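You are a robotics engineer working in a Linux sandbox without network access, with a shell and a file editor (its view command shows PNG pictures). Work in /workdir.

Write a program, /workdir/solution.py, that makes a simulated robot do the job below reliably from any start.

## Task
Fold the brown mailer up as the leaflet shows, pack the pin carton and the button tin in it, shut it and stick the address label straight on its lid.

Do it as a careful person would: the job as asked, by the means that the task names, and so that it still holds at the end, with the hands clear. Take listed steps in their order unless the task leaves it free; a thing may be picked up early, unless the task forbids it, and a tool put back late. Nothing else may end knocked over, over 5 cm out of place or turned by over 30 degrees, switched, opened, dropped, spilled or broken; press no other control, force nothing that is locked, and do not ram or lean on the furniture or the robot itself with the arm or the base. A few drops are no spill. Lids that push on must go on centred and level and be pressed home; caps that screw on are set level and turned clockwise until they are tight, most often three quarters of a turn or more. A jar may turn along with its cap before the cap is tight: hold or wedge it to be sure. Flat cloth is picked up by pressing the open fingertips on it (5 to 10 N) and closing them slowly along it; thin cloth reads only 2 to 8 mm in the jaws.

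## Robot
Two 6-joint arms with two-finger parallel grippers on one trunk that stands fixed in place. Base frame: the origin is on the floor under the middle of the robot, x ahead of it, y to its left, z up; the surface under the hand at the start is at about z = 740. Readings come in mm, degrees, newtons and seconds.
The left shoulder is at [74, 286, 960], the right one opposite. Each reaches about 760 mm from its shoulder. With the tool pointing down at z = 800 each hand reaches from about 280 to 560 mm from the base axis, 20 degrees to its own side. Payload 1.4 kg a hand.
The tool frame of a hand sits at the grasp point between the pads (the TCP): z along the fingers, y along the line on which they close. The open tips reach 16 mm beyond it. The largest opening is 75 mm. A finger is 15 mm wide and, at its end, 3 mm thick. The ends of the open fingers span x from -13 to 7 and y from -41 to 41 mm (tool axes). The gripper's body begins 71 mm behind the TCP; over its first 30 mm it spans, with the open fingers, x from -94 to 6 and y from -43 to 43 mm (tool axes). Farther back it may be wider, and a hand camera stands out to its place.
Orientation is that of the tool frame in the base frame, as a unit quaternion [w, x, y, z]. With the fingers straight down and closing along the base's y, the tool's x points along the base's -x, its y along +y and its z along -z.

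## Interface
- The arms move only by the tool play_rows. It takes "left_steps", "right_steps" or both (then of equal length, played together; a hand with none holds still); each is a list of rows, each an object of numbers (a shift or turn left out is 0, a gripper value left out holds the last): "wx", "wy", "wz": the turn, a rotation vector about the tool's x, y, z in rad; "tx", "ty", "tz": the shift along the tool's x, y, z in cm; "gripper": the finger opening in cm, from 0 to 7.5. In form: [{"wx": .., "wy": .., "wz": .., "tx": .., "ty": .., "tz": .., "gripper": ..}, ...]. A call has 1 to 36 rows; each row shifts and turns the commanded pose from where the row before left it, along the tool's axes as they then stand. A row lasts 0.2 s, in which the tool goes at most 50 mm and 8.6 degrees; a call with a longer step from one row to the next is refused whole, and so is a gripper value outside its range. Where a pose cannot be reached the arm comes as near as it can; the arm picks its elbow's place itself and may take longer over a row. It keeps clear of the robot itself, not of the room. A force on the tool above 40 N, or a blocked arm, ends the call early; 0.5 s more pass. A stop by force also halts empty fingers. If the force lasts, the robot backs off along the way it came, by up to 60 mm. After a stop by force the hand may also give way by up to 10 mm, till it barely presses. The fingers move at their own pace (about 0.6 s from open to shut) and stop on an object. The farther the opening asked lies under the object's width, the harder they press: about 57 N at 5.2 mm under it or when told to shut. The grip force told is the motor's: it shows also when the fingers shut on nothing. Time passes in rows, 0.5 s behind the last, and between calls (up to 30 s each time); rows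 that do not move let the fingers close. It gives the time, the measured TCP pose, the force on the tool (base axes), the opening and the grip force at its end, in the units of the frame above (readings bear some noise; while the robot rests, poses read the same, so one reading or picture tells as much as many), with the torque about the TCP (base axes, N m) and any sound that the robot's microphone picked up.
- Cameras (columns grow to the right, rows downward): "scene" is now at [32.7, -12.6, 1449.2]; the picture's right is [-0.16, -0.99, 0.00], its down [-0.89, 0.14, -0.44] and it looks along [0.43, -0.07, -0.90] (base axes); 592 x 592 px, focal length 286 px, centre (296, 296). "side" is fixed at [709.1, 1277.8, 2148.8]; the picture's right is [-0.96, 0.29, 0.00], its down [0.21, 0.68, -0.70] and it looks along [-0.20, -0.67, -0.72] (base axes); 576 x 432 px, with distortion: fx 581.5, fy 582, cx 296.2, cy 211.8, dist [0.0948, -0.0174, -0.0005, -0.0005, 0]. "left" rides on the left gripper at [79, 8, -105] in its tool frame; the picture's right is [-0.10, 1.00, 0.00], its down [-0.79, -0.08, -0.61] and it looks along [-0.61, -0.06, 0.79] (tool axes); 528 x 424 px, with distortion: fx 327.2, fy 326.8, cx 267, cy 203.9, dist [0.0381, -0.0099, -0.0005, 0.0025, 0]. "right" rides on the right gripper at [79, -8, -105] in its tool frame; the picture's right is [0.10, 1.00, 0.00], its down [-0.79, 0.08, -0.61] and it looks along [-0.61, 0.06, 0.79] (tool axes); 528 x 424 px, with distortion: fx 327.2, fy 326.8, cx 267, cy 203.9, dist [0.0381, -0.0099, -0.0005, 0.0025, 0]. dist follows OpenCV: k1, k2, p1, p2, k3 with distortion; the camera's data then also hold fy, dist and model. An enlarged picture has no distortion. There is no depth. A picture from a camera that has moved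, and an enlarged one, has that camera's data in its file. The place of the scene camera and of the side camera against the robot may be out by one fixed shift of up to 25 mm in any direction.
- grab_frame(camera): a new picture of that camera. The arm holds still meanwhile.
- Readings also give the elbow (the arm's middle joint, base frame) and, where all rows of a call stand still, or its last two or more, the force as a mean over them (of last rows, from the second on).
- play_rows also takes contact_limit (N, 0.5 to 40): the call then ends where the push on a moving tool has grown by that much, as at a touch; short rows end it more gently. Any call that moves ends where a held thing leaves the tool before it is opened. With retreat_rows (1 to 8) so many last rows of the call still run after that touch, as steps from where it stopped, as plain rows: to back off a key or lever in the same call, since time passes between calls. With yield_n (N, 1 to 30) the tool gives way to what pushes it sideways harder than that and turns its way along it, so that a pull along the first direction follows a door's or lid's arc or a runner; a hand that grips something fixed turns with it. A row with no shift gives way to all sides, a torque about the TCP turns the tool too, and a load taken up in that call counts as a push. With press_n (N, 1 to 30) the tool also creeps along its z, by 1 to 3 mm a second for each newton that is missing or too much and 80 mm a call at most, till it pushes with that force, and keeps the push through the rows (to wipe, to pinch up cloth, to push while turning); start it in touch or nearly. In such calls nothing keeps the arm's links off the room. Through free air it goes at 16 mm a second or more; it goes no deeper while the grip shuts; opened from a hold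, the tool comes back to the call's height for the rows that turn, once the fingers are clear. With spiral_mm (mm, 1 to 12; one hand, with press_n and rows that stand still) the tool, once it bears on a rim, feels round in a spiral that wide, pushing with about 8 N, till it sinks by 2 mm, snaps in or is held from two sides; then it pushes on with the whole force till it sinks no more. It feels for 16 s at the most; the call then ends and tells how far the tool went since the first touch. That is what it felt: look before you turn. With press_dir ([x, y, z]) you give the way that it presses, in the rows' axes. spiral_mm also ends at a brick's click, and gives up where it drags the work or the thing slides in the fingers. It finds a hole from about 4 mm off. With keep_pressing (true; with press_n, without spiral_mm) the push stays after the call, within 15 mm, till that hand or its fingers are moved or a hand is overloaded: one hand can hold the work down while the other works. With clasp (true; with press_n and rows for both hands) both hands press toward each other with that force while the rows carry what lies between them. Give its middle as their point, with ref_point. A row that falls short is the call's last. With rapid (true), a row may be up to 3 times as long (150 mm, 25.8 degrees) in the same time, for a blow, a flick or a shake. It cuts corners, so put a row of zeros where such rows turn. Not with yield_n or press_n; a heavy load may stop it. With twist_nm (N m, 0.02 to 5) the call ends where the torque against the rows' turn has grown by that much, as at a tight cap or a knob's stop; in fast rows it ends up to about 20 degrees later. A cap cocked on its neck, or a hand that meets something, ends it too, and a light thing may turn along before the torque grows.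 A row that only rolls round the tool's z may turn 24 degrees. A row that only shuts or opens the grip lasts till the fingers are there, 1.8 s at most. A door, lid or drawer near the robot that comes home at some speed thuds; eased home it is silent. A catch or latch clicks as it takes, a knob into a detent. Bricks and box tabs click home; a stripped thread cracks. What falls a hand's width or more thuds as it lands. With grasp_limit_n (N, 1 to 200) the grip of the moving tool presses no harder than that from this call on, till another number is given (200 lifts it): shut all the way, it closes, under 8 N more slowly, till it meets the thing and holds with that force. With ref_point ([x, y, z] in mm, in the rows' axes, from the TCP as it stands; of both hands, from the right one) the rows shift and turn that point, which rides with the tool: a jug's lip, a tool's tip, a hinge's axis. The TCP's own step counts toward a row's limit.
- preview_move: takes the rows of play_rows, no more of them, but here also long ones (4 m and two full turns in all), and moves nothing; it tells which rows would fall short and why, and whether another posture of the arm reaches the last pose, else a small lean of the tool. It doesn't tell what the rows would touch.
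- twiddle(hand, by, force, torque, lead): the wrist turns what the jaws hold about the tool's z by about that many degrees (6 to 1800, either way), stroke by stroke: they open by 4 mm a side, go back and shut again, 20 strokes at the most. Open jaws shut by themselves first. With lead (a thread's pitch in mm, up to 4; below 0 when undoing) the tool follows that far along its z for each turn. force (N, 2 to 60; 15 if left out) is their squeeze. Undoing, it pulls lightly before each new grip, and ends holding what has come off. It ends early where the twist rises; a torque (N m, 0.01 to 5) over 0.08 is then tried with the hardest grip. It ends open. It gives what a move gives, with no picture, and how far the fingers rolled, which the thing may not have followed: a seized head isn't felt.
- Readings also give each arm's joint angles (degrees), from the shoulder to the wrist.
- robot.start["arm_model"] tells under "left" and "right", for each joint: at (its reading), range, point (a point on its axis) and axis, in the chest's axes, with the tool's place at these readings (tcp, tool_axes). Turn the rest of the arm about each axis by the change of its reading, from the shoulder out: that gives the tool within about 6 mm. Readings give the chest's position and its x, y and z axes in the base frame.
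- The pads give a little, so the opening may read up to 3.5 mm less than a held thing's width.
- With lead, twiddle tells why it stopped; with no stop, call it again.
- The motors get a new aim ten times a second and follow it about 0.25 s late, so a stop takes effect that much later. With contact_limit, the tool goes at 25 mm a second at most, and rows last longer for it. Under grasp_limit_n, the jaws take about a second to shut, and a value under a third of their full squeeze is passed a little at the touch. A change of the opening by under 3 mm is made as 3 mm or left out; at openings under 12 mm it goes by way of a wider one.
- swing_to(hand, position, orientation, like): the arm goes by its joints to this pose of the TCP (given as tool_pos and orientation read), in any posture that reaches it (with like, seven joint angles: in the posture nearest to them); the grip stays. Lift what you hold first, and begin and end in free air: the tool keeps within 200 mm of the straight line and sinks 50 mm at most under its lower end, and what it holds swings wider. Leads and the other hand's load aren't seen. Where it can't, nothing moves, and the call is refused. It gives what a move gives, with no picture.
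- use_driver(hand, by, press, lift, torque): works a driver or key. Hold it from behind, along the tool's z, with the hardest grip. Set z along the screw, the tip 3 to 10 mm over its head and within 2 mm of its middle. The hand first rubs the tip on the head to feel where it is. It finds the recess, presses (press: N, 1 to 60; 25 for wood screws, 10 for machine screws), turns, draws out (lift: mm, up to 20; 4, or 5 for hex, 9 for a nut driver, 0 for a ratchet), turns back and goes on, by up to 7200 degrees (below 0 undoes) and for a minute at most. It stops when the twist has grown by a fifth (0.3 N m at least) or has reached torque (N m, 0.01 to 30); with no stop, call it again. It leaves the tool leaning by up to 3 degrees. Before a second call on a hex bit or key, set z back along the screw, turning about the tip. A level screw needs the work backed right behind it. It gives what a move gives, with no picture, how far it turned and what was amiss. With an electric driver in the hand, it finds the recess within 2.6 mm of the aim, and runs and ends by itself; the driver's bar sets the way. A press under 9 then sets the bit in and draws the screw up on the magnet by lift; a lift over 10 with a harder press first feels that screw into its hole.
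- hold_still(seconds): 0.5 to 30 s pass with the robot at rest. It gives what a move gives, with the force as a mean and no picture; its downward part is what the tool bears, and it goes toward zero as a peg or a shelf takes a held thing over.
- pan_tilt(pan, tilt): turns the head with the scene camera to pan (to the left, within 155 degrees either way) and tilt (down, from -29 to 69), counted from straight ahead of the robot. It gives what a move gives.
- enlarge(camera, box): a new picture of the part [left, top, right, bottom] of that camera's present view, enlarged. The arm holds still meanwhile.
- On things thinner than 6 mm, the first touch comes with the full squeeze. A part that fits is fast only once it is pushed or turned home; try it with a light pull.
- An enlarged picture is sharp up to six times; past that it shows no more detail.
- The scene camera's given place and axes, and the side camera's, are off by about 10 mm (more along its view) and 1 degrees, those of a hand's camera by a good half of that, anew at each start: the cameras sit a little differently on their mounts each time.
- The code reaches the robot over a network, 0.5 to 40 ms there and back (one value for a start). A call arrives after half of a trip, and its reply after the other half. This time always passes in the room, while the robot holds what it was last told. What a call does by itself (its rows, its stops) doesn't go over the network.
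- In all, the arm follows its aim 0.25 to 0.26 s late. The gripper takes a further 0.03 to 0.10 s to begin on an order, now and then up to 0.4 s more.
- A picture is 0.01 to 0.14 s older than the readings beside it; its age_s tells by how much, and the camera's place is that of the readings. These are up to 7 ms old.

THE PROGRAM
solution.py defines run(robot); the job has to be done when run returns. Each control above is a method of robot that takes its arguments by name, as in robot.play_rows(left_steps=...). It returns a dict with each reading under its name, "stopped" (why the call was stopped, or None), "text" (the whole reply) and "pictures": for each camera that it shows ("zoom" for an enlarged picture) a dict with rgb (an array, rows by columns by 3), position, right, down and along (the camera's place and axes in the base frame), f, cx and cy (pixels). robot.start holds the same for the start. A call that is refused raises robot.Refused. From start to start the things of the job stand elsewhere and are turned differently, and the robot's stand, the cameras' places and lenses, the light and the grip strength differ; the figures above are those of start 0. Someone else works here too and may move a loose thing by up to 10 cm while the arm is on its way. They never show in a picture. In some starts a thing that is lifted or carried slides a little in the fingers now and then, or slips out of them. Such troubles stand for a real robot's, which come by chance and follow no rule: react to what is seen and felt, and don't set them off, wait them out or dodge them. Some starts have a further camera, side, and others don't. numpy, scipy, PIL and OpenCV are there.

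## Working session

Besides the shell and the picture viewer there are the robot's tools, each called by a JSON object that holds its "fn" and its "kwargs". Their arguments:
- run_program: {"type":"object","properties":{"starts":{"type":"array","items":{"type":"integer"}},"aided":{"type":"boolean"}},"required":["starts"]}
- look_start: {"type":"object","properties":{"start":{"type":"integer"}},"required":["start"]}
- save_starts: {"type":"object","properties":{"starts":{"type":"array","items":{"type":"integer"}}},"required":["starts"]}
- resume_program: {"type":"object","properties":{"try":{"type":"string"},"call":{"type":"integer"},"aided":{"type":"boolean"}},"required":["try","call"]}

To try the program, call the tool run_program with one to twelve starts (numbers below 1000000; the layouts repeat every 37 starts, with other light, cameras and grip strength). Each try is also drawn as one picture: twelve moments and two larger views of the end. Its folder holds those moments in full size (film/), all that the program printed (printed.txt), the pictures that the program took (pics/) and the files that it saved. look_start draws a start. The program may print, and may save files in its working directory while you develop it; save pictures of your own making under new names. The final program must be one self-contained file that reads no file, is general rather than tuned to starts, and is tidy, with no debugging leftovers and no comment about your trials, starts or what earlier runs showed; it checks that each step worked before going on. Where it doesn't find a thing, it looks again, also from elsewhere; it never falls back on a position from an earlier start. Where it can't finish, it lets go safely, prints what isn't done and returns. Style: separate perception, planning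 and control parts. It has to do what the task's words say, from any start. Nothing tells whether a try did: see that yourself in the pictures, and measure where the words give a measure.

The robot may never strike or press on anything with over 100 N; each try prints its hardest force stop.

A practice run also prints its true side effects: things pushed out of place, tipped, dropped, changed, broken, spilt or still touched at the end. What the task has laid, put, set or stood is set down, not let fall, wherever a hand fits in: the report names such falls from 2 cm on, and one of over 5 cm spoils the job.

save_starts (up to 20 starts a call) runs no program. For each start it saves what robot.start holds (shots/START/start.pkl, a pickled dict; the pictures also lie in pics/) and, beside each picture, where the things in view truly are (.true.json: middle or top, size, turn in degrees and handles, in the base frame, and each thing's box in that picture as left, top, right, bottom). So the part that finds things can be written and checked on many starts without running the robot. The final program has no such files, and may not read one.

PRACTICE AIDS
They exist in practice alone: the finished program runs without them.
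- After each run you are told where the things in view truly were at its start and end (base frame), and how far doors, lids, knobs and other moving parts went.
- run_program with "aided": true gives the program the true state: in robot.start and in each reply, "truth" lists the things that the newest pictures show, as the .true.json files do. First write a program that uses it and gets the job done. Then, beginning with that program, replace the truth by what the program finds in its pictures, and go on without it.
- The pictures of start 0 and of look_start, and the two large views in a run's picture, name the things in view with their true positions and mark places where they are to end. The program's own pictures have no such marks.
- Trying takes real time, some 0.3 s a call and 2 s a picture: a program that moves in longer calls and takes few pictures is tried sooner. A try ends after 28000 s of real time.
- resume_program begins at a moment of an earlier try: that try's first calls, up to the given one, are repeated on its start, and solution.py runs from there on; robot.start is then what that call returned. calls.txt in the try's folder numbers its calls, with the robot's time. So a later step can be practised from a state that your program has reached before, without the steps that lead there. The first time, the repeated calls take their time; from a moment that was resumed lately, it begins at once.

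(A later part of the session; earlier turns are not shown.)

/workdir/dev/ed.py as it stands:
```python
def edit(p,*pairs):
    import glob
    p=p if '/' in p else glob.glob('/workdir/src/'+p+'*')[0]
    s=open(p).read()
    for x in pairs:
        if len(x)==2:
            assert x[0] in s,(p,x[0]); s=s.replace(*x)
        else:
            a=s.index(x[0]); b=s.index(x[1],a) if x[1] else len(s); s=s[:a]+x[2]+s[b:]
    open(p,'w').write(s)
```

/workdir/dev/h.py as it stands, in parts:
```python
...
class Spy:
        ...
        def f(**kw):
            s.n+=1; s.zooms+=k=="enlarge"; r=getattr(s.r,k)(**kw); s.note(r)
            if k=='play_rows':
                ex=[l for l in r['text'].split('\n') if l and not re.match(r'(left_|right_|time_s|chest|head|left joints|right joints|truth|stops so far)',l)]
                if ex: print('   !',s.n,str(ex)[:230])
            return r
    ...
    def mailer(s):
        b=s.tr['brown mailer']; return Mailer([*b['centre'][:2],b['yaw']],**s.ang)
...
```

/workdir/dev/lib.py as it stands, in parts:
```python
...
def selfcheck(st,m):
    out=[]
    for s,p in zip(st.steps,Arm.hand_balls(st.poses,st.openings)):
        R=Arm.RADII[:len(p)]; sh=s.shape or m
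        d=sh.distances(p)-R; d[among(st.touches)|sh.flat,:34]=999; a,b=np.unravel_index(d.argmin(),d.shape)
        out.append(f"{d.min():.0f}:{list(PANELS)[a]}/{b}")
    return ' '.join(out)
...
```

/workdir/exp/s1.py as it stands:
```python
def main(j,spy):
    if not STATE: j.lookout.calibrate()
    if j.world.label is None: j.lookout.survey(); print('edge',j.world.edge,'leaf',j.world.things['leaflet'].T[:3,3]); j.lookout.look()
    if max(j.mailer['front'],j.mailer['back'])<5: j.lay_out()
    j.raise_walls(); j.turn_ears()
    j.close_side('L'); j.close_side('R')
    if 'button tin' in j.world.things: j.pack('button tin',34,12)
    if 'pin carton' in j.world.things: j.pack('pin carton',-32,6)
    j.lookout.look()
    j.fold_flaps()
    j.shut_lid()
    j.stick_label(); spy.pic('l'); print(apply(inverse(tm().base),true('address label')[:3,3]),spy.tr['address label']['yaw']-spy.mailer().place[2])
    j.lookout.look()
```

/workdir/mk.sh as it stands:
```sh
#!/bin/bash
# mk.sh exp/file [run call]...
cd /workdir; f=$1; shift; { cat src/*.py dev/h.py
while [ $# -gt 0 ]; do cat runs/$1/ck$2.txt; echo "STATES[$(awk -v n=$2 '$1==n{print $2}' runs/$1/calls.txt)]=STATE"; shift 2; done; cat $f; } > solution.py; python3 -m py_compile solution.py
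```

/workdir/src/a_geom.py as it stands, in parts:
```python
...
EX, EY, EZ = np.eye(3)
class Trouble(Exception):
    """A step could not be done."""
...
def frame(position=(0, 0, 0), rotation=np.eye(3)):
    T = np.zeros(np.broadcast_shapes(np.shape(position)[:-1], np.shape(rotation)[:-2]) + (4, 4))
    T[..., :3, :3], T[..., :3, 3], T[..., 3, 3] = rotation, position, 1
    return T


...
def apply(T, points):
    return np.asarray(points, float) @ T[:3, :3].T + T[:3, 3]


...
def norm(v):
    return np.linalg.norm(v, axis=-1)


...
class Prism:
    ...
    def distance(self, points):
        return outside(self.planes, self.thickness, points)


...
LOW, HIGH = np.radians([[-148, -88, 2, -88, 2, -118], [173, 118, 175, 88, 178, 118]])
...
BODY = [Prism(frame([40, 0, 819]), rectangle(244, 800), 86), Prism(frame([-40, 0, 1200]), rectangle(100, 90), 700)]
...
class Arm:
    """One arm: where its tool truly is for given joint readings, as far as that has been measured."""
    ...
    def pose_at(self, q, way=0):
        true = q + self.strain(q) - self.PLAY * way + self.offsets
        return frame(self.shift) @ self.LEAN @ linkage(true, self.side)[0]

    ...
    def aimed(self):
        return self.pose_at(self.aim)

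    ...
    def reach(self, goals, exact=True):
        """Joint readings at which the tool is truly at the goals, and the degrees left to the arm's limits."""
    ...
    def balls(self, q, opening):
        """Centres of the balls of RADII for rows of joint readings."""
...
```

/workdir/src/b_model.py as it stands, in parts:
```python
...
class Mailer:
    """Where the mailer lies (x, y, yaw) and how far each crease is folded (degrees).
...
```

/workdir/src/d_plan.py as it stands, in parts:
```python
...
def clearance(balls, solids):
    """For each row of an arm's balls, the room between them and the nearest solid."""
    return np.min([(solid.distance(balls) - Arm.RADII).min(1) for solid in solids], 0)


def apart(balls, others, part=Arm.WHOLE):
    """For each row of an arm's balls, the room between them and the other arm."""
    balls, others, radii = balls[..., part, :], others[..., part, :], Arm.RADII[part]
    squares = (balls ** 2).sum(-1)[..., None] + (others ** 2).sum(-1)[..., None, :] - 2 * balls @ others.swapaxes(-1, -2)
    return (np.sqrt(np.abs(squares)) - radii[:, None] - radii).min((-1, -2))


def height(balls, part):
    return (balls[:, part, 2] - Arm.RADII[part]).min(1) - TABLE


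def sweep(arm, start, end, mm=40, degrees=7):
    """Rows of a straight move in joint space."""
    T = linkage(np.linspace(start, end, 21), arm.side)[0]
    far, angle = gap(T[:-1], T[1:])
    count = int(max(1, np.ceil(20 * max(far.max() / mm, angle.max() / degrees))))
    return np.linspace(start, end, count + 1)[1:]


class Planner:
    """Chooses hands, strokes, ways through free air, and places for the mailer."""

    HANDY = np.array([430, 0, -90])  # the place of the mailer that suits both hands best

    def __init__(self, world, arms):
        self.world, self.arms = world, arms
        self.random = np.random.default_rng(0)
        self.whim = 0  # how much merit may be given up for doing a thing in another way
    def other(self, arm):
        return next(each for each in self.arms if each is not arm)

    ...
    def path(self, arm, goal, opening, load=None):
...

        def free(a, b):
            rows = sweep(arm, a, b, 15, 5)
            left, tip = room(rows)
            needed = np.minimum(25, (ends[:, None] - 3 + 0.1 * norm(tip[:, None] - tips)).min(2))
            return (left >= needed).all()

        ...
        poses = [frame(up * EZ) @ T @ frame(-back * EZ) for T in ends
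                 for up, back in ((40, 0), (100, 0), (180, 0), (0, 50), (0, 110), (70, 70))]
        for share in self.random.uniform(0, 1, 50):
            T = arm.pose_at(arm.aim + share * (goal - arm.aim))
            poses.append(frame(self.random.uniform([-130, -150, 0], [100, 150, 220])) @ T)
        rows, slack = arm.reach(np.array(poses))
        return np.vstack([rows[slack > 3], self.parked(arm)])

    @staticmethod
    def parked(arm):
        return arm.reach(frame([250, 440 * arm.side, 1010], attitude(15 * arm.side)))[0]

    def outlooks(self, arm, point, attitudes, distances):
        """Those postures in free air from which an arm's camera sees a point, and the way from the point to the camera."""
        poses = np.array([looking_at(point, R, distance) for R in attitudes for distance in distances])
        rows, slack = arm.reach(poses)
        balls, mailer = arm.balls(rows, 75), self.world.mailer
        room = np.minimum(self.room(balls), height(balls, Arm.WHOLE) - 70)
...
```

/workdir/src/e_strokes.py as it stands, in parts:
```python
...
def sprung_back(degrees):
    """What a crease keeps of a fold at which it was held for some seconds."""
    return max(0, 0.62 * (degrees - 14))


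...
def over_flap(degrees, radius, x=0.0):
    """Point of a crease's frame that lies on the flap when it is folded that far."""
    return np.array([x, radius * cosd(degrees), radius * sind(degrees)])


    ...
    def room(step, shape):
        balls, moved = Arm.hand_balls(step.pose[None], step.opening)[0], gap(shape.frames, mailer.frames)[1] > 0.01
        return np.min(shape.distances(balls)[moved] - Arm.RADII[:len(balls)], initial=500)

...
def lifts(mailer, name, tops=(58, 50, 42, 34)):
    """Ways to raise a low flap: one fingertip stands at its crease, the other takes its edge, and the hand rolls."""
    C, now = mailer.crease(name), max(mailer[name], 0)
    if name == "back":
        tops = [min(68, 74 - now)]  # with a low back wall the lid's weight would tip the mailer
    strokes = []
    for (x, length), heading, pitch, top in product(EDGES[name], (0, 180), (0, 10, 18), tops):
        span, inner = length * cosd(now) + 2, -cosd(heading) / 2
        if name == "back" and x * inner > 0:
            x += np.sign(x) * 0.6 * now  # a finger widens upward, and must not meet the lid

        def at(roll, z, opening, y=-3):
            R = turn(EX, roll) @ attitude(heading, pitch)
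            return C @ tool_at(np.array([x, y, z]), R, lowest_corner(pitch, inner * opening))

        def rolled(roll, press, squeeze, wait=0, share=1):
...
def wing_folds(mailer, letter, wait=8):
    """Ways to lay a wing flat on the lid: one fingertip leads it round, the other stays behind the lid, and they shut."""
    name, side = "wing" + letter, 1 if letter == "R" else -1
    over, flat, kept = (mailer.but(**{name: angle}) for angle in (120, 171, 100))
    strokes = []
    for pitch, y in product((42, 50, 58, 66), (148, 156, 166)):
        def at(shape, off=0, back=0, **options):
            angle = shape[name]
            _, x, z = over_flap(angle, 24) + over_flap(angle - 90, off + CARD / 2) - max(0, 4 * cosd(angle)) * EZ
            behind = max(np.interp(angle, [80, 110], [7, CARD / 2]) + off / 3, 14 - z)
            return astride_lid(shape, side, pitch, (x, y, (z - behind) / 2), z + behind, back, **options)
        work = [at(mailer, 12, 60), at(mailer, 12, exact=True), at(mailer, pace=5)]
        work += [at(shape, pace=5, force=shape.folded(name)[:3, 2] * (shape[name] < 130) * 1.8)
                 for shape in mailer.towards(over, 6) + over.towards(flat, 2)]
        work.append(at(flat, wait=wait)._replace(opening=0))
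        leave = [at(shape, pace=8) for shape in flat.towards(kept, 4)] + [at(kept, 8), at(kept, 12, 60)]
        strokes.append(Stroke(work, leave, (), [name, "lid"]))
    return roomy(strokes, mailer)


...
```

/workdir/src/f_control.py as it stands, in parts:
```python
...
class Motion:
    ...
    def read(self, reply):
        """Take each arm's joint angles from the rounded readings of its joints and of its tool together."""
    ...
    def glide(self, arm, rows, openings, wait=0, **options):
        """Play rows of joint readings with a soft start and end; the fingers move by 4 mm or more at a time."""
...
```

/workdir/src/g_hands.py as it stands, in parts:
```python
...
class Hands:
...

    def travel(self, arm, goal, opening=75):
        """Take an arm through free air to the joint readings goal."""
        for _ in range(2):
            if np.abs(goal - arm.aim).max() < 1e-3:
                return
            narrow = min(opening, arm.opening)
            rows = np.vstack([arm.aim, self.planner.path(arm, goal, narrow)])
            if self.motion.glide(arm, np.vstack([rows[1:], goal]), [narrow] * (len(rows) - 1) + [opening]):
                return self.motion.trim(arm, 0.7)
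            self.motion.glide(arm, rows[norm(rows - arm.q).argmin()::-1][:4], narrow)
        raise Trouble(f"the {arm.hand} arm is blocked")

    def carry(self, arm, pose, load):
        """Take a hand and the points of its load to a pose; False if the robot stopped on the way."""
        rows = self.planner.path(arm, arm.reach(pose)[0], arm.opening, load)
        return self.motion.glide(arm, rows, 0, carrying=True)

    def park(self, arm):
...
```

```bash
cd /workdir && python3 - <<'E'
exec(open('dev/ed.py').read())
edit('e',('product((58, 66, 73, 80), (151, 160, 170))','product((42, 50, 58, 66), (148, 156, 166))'),('over_flap(angle, 35) + over_flap(angle - 90, off','over_flap(angle, 24) + over_flap(angle - 90, off'))
E
cat > /tmp/t1.py <<'E'
exec(open('/workdir/dev/maps.py').read().split("def go")[0])
m=Mailer(pl,**dict(box,tuck=65))
roomy0=roomy
roomy=lambda s,m,l=2:s
for st in wing_folds(m,'R'): print(st.poses[2][:3,2],st.poses[2][2,3].round(),selfcheck(st,m))
E
python3 /tmp/t1.py; python3 dev/maps.py wingR wingL
```

```text
[-0.7  0.  -0.7] 103.0 67:tuck/4 24:tuck/22 24:tuck/22 23:tuck/23 19:tuck/23 13:tuck/23 7:tuck/23 -1:tuck/28 -9:tuck/28 -9:tuck/28 -5:tuck/28 -5:tuck/22 -8:tuck/28 -10:tuck/28 -8:tuck/28 -1:tuck/28 6:tuck/23 51:tuck/16
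[-0.7  0.  -0.7] 111.0 67:tuck/4 24:tuck/22 24:tuck/22 23:tuck/22 19:tuck/22 14:tuck/22 7:tuck/22 1:tuck/22 -3:tuck/28 -5:tuck/22 -9:tuck/22 -10:tuck/22 -6:tuck/22 -4:tuck/22 -2:tuck/22 1:tuck/22 8:tuck/23 52:tuck/10
[-0.7  0.  -0.7] 121.0 68:tuck/0 26:tuck/16 25:tuck/22 24:tuck/22 19:tuck/22 13:tuck/22 6:tuck/22 -2:tuck/22 -10:tuck/22 -8:tuck/22 -5:tuck/24 -8:tuck/24 -7:tuck/22 -10:tuck/22 -9:tuck/22 -2:tuck/22 6:tuck/22 52:tuck/4
[-0.8  0.  -0.6] 100.0 70:back/2 31:back/2 28:back/2 28:back/2 28:tuck/23 22:tuck/23 15:tuck/23 6:tuck/23 2:tuck/23 -6:tuck/28 -7:tuck/28 -4:tuck/22 -7:tuck/28 -3:tuck/28 2:tuck/23 6:tuck/23 14:tuck/23 61:tuck/5
[-0.8  0.  -0.6] 108.0 74:tuck/1 33:tuck/16 32:tuck/17 31:tuck/17 28:tuck/17 22:tuck/17 15:tuck/17 8:tuck/23 1:tuck/23 -4:tuck/22 -8:tuck/22 -11:tuck/22 -5:tuck/22 -2:tuck/22 1:tuck/23 8:tuck/23 14:tuck/17 60:tuck/1
[-0.8  0.  -0.6] 118.0 74:tuck/0 32:tuck/16 32:tuck/11 31:tuck/17 27:tuck/17 21:tuck/17 13:tuck/17 5:tuck/17 -1:tuck/22 -10:tuck/22 -6:tuck/22 -3:tuck/22 -9:tuck/22 -7:tuck/22 -0:tuck/22 5:tuck/17 13:tuck/17 59:tuck/1
[-0.8  0.  -0.5] 98.0 69:back/0 30:back/2 27:back/2 27:back/2 28:back/3 27:topR/2 23:tuck/23 15:tuck/23 7:tuck/23 3:tuck/23 1:tuck/28 -1:tuck/22 3:tuck/28 3:tuck/23 8:tuck/23 15:tuck/23 23:tuck/23 59:back/3
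[-0.8  0.  -0.5] 106.0 74:back/2 37:wingR/42 35:back/2 35:back/2 34:tuck/17 28:tuck/17 21:tuck/17 14:tuck/17 7:tuck/23 1:tuck/23 -4:tuck/22 -6:tuck/22 -0:tuck/22 2:tuck/23 8:tuck/23 14:tuck/17 21:tuck/17 67:tuck/1
[-0.8  0.  -0.5] 116.0 78:back/2 37:tuck/10 36:tuck/11 36:tuck/11 33:tuck/11 27:tuck/17 20:tuck/17 11:tuck/17 4:tuck/17 -1:tuck/22 -5:tuck/22 -3:tuck/22 -3:tuck/22 2:tuck/22 4:tuck/17 11:tuck/17 19:tuck/17 65:tuck/1
[-0.9  0.  -0.4] 96.0 72:back/0 29:back/2 26:back/2 26:back/2 27:back/3 26:topR/2 24:topR/2 23:tuck/23 16:tuck/23 7:tuck/23 9:tuck/22 6:tuck/23 6:tuck/23 10:tuck/23 16:tuck/23 23:tuck/23 24:topR/2 61:back/1
[-0.9  0.  -0.4] 104.0 72:back/0 36:back/2 34:back/2 34:back/2 34:back/3 33:topR/2 27:tuck/17 20:tuck/17 14:tuck/17 7:tuck/23 5:tuck/22 3:tuck/23 5:tuck/23 10:tuck/23 15:tuck/17 20:tuck/17 27:tuck/17 61:back/3
[-0.9  0.  -0.4] 114.0 76:back/2 39:tuck/11 40:tuck/5 40:tuck/11 37:tuck/11 32:tuck/11 25:tuck/11 17:tuck/17 10:tuck/17 6:tuck/17 3:tuck/22 3:tuck/22 5:tuck/22 6:tuck/17 11:tuck/17 17:tuck/17 25:tuck/11 69:back/3
wingR 3 2
360 ......rr_........ | .......rRr....... | ........Rr.......
400 .......rR........ | .......rRr....... | ........Rr.......
440 .......rR........ | ........R........ | ........R........
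480 ........_........ | ........R........ | ........R........
wingL 3 3
360 .......lL........ | .......lLl....... | ........_ll......
400 .......lL........ | .......lLl....... | ........Ll.......
440 ........L........ | ........Ll....... | ........Ll.......
480 ........L........ | ........L........ | ........_........
```

```bash
cd /workdir && export OMP_NUM_THREADS=1 && time timeout 550 python3 dev/off.py 3 4 5 7
```

```text
3  :(390,-40,-110) W:rrrrl(370,-20,-90)ll E:rrll S:lllrr P:l FAIL Trouble('no free way for the left arm') sim 836 cpu 20
4  :(390,-20,-70) W:llllll E:rrll(430,0,-90)l S:lrll(430,40,-90)rr P:lll Wi:lrl T:l L:rl sim 1258 cpu 25
5  :(390,-20,-70) W:llllll(370,40,-100)r E:rrrll S:lrll(410,40,-90)rr P:lll Wi:ll(450,60,-90)rl(470,20,-90)l T:r L:rl sim 1374 cpu 30
7  :(410,60,-120) W:rrrrl(470,160,-100)rl(470,120,-100)r E:rrrl(470,80,-100)lll S:lrll(490,180,-80)rr P:llll Wi:l(430,0,-90)rl(430,120,-80)rl T:l L:rl sim 1485 cpu 46
real	1m12.988s
user	1m57.217s
sys	0m5.041s
```

```bash
cd /workdir && export OMP_NUM_THREADS=1 && cat > /tmp/t2.py <<'E'
exec(open('/workdir/dev/off.py').read().split("if __name__")[0])
_p=Planner.path
def path(s,arm,goal,opening,load=None):
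    try: return _p(s,arm,goal,opening,load)
    except Trouble:
        import traceback; print([f.name for f in traceback.extract_stack()][3:])
        rows=np.array([arm.aim,goal]); b=arm.balls(rows,opening); print(np.degrees(rows),arm.pose_at(rows)[:,:3,2:].transpose(0,2,1).reshape(2,6))
        print('room',s.room(b),'apart',apart(b,s.other(arm).standing),'h',height(b,Arm.WHOLE),'mailer',clearance(b,[s.world.mailer]),'body',clearance(b,BODY),{n:clearance(b,[t]) for n,t in s.world.things.items()},s.world.mailer.place,s.other(arm).aimed[:3,3])
        if load is not None: c=np.array([apply(T,load) for T in arm.pose_at(rows)]); print('load',[solid.distance(c).min(1) for solid in (s.world.mailer,*s.world.things.values())])
        raise
Planner.path=path
from multiprocessing import Pool
Pool(2).map(go,[int(a) for a in sys.argv[1:]],1)
E
timeout 550 python3 /tmp/t2.py 3 0 2 12 26 33
```

```text
['_repopulate_pool', '_repopulate_pool_static', 'start', '_Popen', '__init__', '_launch', '_bootstrap', 'run', 'worker', 'mapstar', 'go', '<lambda>', 'pack', '_fi', 'go', 'travel', 'path']
[[ 65.9  51.   65.   66.9 113.2 -81.9]
 [ 23.7  63.   41.8  60.3 125.  -59.6]] [[  0.3   0.2  -0.9 342.9 -71.8 861.8]
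 [  0.4   0.4  -0.8 600.5 201.9 888.3]]
room [51.  51.1] apart [148.8 454. ] h [110.4 121. ] mailer [50.7 95. ] body [54.  54.1] {'leaflet': array([413.6, 168.9]), 'pin carton': array([310.4, 118. ]), 'feeder': array([244.3, 369. ])} [370. -20. -90.] [ 249.9 -439.9 1010. ]
3  :(390,-40,-110) W:rrrrl(370,-20,-90)ll E:rrll S:lllrr P:l FAIL Trouble('no free way for the left arm') sim 836 cpu 20
['_repopulate_pool', '_repopulate_pool_static', 'start', '_Popen', '__init__', '_launch', '_bootstrap', 'run', 'worker', 'mapstar', 'go', '<lambda>', 'pack', '_fi', 'go', 'travel', 'path']
[[-32.6   1.4  96.8  81.8  90.4 -17.8]
 [ 61.5  59.   50.1  73.4 113.3 -82.9]] [[  -0.    -0.    -1.   249.9  439.9 1010. ]
 [   0.3    0.2   -0.9  384.   -73.6  861.8]]
room [47. 51.] apart [523.9 161.8] h [176.1 110.8] mailer [272.6  48.4] body [54.1 54. ] {'leaflet': array([384.5, 271.8]), 'pin carton': array([223.3, 220.2]), 'feeder': array([661.1, 153.4]), 'button tin': array([350.4,  92.5])} [410. -20. -90.] [ 249.9 -439.9 1010. ]
0  :(370,-160,-70) W:(390,-160,-60)llllll(410,-20,-90)l E:rrllll S:lrlrr P:lrr FAIL Trouble('no free way for the left arm') sim 1030 cpu 26
2  :(430,140,-120) W:lrrrr(510,60,-70)ll E:l(430,180,-90)rrrl(430,140,-80)ll S:lrll(550,0,-80)rl(430,240,-80)r P:ll Wi:ll(490,20,-90)rl(450,40,-80)l T:l L:rl sim 1439 cpu 35
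12  :(330,60,-100) W:(390,60,-100)rrrrrl(390,40,-80)ll(370,40,-90)l E:l(370,60,-100)rrrll S:lrll(410,120,-90)rr P:ll Wi:lr(310,-40,-100)rl T:r L:l(430,0,-90)rr sim 1488 cpu 39
33  :(330,40,-80) W:(410,40,-100)rrrrrrrrr FAIL Trouble('lifting the front wall did not work') sim 450 cpu 11
['_repopulate_pool', '_repopulate_pool_static', 'start', '_Popen', '__init__', '_launch', '_bootstrap', 'run', 'worker', 'mapstar', 'go', 'stick_label', 'perform', 'perform', 'make_way', 'park', 'travel', 'path']
[[ 79.6  26.  115.9  25.9 137.4 -15.3]
 [-32.6   1.4  96.8  81.8  90.4 -17.8]] [[   0.8   -0.    -0.7  248.5   -0.   857.8]
 [  -0.     0.    -1.   249.9 -439.9 1010. ]]
room [12.7 47. ] apart [ 63.6 291.6] h [104.  176.1] mailer [ 49.1 241.6] body [15.7 54.1] {'leaflet': array([437. , 426.4]), 'feeder': array([173.8, 324.1])} [330.  20. -90.] [355.4  -2.1 868.5]
26  :(370,140,-110) W:rrrrl(310,60,-90)ll E:l(330,-20,-100)rrl(350,60,-90)rl(330,40,-90)rlll S:l(350,40,-100)ll(370,60,-100)rll(330,-80,-80)rl(390,120,-100)r P:ll Wi:l(390,60,-90)rl(330,20,-90)rl T:l L:r FAIL Trouble('no free way for the right arm') sim 1557 cpu 49
```

```bash
cd /workdir && export OMP_NUM_THREADS=1 && grep -n "LOW\b\|HIGH\b" src/a_geom.py | head -5; sed -n '/    def reach/,$p' src/a_geom.py; python3 - <<'E'
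exec(open('dev/ed.py').read())
edit('d',('        def free(a, b):','    @staticmethod\n    def parked','''        def free(rows, least):
            left, tip = room(rows)
            return (left >= np.minimum(least, (ends[:, None] - 3 + 0.1 * norm(tip[:, None] - tips)).min(2))).all(0)

        if free(sweep(arm, arm.aim, goal, 15, 5), 25).all():
            return sweep(arm, arm.aim, goal)
        for least, count in ((25, 40), (18, 150), (10, 300)):
            stations = self.stations(arm, goal, count)
            nodes = np.vstack([arm.aim, goal, stations[free(stations, least)]])
            lengths = norm((nodes[:, None] - nodes) * [3, 3, 3, 1.5, 1.5, 1]) ** 1.15 + 0.2
            route = open_route(lengths, lambda a, b: free(sweep(arm, nodes[a], nodes[b], 15, 5), least).all())
            if route:
                return np.vstack([sweep(arm, nodes[a], nodes[b]) for a, b in route])
        raise Trouble(f"no free way for the {arm.hand} arm")

    def stations(self, arm, goal, count):
        """Postures by way of which an arm may go to goal."""
        ends = np.array([arm.aim, goal])
        between_ends = arm.aim + self.random.uniform(0, 1, (count, 1)) * (goal - arm.aim)
        raised = frame(self.random.uniform([-130, -150, 0], [100, 150, 220], (count, 3))) @ arm.pose_at(between_ends)
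        withdrawn = [frame(up * EZ) @ T @ frame(-back * EZ) for T in arm.pose_at(ends)
                     for up, back in ((40, 0), (100, 0), (180, 0), (0, 50), (0, 110), (70, 70))]
        rows, slack = arm.reach(np.vstack([raised, withdrawn]))
        nearby = (ends + self.random.normal(0, 0.25, (count // 2, 2, 6))).reshape(-1, 6)
        return np.vstack([rows[slack > 3], np.clip(nearby, LOW + 0.06, HIGH - 0.06), self.parked(arm)])

'''),
('class Planner:','''def open_route(lengths, is_open):
    """The legs of the shortest route from node 0 to node 1; only legs that come into question are tested."""
    tested = set()
    for _ in range(600):
        cost, before = dijkstra(lengths, indices=1, return_predecessors=True)
        if not np.isfinite(cost[0]):
            break
        legs = [(0, before[0])]
        while legs[-1][1] != 1:
            legs.append((legs[-1][1], before[legs[-1][1]]))
        for a, b in legs:
            if (a, b) not in tested and not is_open(a, b):
                lengths[a, b] = lengths[b, a] = 0
                break
            tested.add((a, b))
        else:
            return legs
    return None


class Planner:'''))
edit('g',('''            rows = np.vstack([arm.aim, self.planner.path(arm, goal, narrow)])
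''','''            rows = self.way_to(arm, goal, narrow)
'''),('''        rows = self.planner.path(arm, arm.reach(pose)[0], arm.opening, load)
        return self.motion.glide(arm, rows, 0, carrying=True)
''','''        return self.motion.glide(arm, self.way_to(arm, arm.reach(pose)[0], arm.opening, load)[1:], 0, carrying=True)
'''),('''    def travel(self''','''    def way_to(self, arm, goal, opening, load=None):
        """Rows that lead through free air to the joint readings goal; the other arm is parked if it bars the way."""
        try:
            return np.vstack([arm.aim, self.planner.path(arm, goal, opening, load)])
        except Trouble:
            other = self.planner.other(arm)
            self.motion.glide(other, self.planner.path(other, self.planner.parked(other), other.opening), other.opening)
            return np.vstack([arm.aim, self.planner.path(arm, goal, opening, load)])

    def travel(self'''))
edit('e',('''        tops = [min(68, 74 - now)]  # with a low back wall the lid's weight would tip the mailer
''','''        tops = [min(68, 74 - now)]  # with a low back wall the lid's weight would tip the mailer
    else:
        tops = [top for top in tops if sprung_back(now + top) > now + 3]
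'''))
E
timeout 550 python3 /tmp/t2.py 3 0 26 33
```

```text
170:LOW, HIGH = np.radians([[-148, -88, 2, -88, 2, -118], [173, 118, 175, 88, 178, 118]])
240:    return q, np.degrees(np.minimum(np.minimum(q - LOW, HIGH - q).min(-1), bend - 0.3))
312:        return q, np.degrees(np.minimum(np.minimum(q - LOW, HIGH - q).min(-1), straight))
    def reach(self, goals, exact=True):
        """Joint readings at which the tool is truly at the goals, and the degrees left to the arm's limits."""
        q = joint_angles(inverse(frame(self.shift) @ self.LEAN) @ goals, self.side)[0]
        straight = q[..., 2] - CRANK - 0.3
        q = q - self.offsets
        if exact:
            q = q - self.strain(q)
        return q, np.degrees(np.minimum(np.minimum(q - LOW, HIGH - q).min(-1), straight))

    def levers(self, q, foot):
        """How a point of the tool moves with each joint."""
        T, points, axes = linkage(q, self.side)
        return np.cross(axes, (T @ np.r_[foot, 1])[..., None, :3] - points)

    def softness(self, q, pulls):
        """How many mm the fingertips yield upward to a newton while they are drawn over the table."""
        levers = self.levers(q, TIP)
        return np.einsum("njk,nk,nj,j->n", levers, EZ - TABLE_FRICTION * pulls, levers[..., 2], self.GIVE)

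    @classmethod
    def hand_balls(cls, T, opening):
        finger = cls.FINGER[:, :3] + np.broadcast_to(opening, len(T))[:, None, None] / 2 * EY
        palm = np.broadcast_to(cls.PALM[:, :3], (len(T), len(cls.PALM), 3))
        fingers = np.stack([finger, finger * [1, -1, 1]], 2).reshape(len(T), -1, 3)
        return np.concatenate([fingers, palm], 1) @ T[:, :3, :3].transpose(0, 2, 1) + T[:, None, :3, 3]

    def balls(self, q, opening):
        """Centres of the balls of RADII for rows of joint readings."""
        T, points, axes = linkage(np.atleast_2d(q) + self.offsets, self.side)
        shoulder, elbow, cuff, outward = points[:, 1], points[:, 2], points[:, 3], self.side * axes[:, 4]
        wrist, motor = points[:, 4] - 39.5 * outward, points[:, 4] + 26 * outward
        links = [wrist, motor] + [cuff + (elbow - cuff) * i / 4 for i in range(5)]
        links += [elbow + (shoulder - elbow) * i / 3 for i in (1, 2, 3)]
        balls = np.concatenate([self.hand_balls(T, opening), np.stack(links, 1)], 1)
        return apply(frame(self.shift) @ self.LEAN, balls)
3  :(390,-40,-110) W:rrrrl(370,-20,-90)ll E:rrll S:lrlrr P:ll Wi:rrl T:l L:l(430,0,-90)rr sim 1227 cpu 25
0  :(370,-160,-70) W:(390,-160,-60)llllll(410,-20,-90)l E:rrllll S:lrlrr P:lrrl Wi:lrl T:l L:l(450,-40,-90)rr sim 1429 cpu 30
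33  :(330,40,-80) W:(410,40,-100)rrrrrrl(350,40,-90)ll E:l(330,60,-100)rl(370,40,-90)rrll S:lrlrr P:ll Wi:rl(330,0,-100)rl T:r L:l(430,0,-90)lr sim 1500 cpu 36
26  :(370,140,-110) W:rrrrl(310,60,-90)ll E:l(330,-20,-100)rrl(350,60,-90)rl(330,40,-90)rlll S:l(350,40,-100)ll(370,60,-100)rll(330,-80,-80)rl(390,120,-100)r P:ll Wi:l(390,60,-90)rl(330,20,-90)rl T:l L:rl sim 1618 cpu 48
```

```bash
cd /workdir && export OMP_NUM_THREADS=1 && cp -r src old/src_c12 && ./mk.sh exp/s1.py && (nohup python3 dev/off.py > /tmp/off.txt 2>&1 &) ; df -h /workdir | tail -1
```

```text
/dev/vda        252G  1.8G   80G   3% /
```

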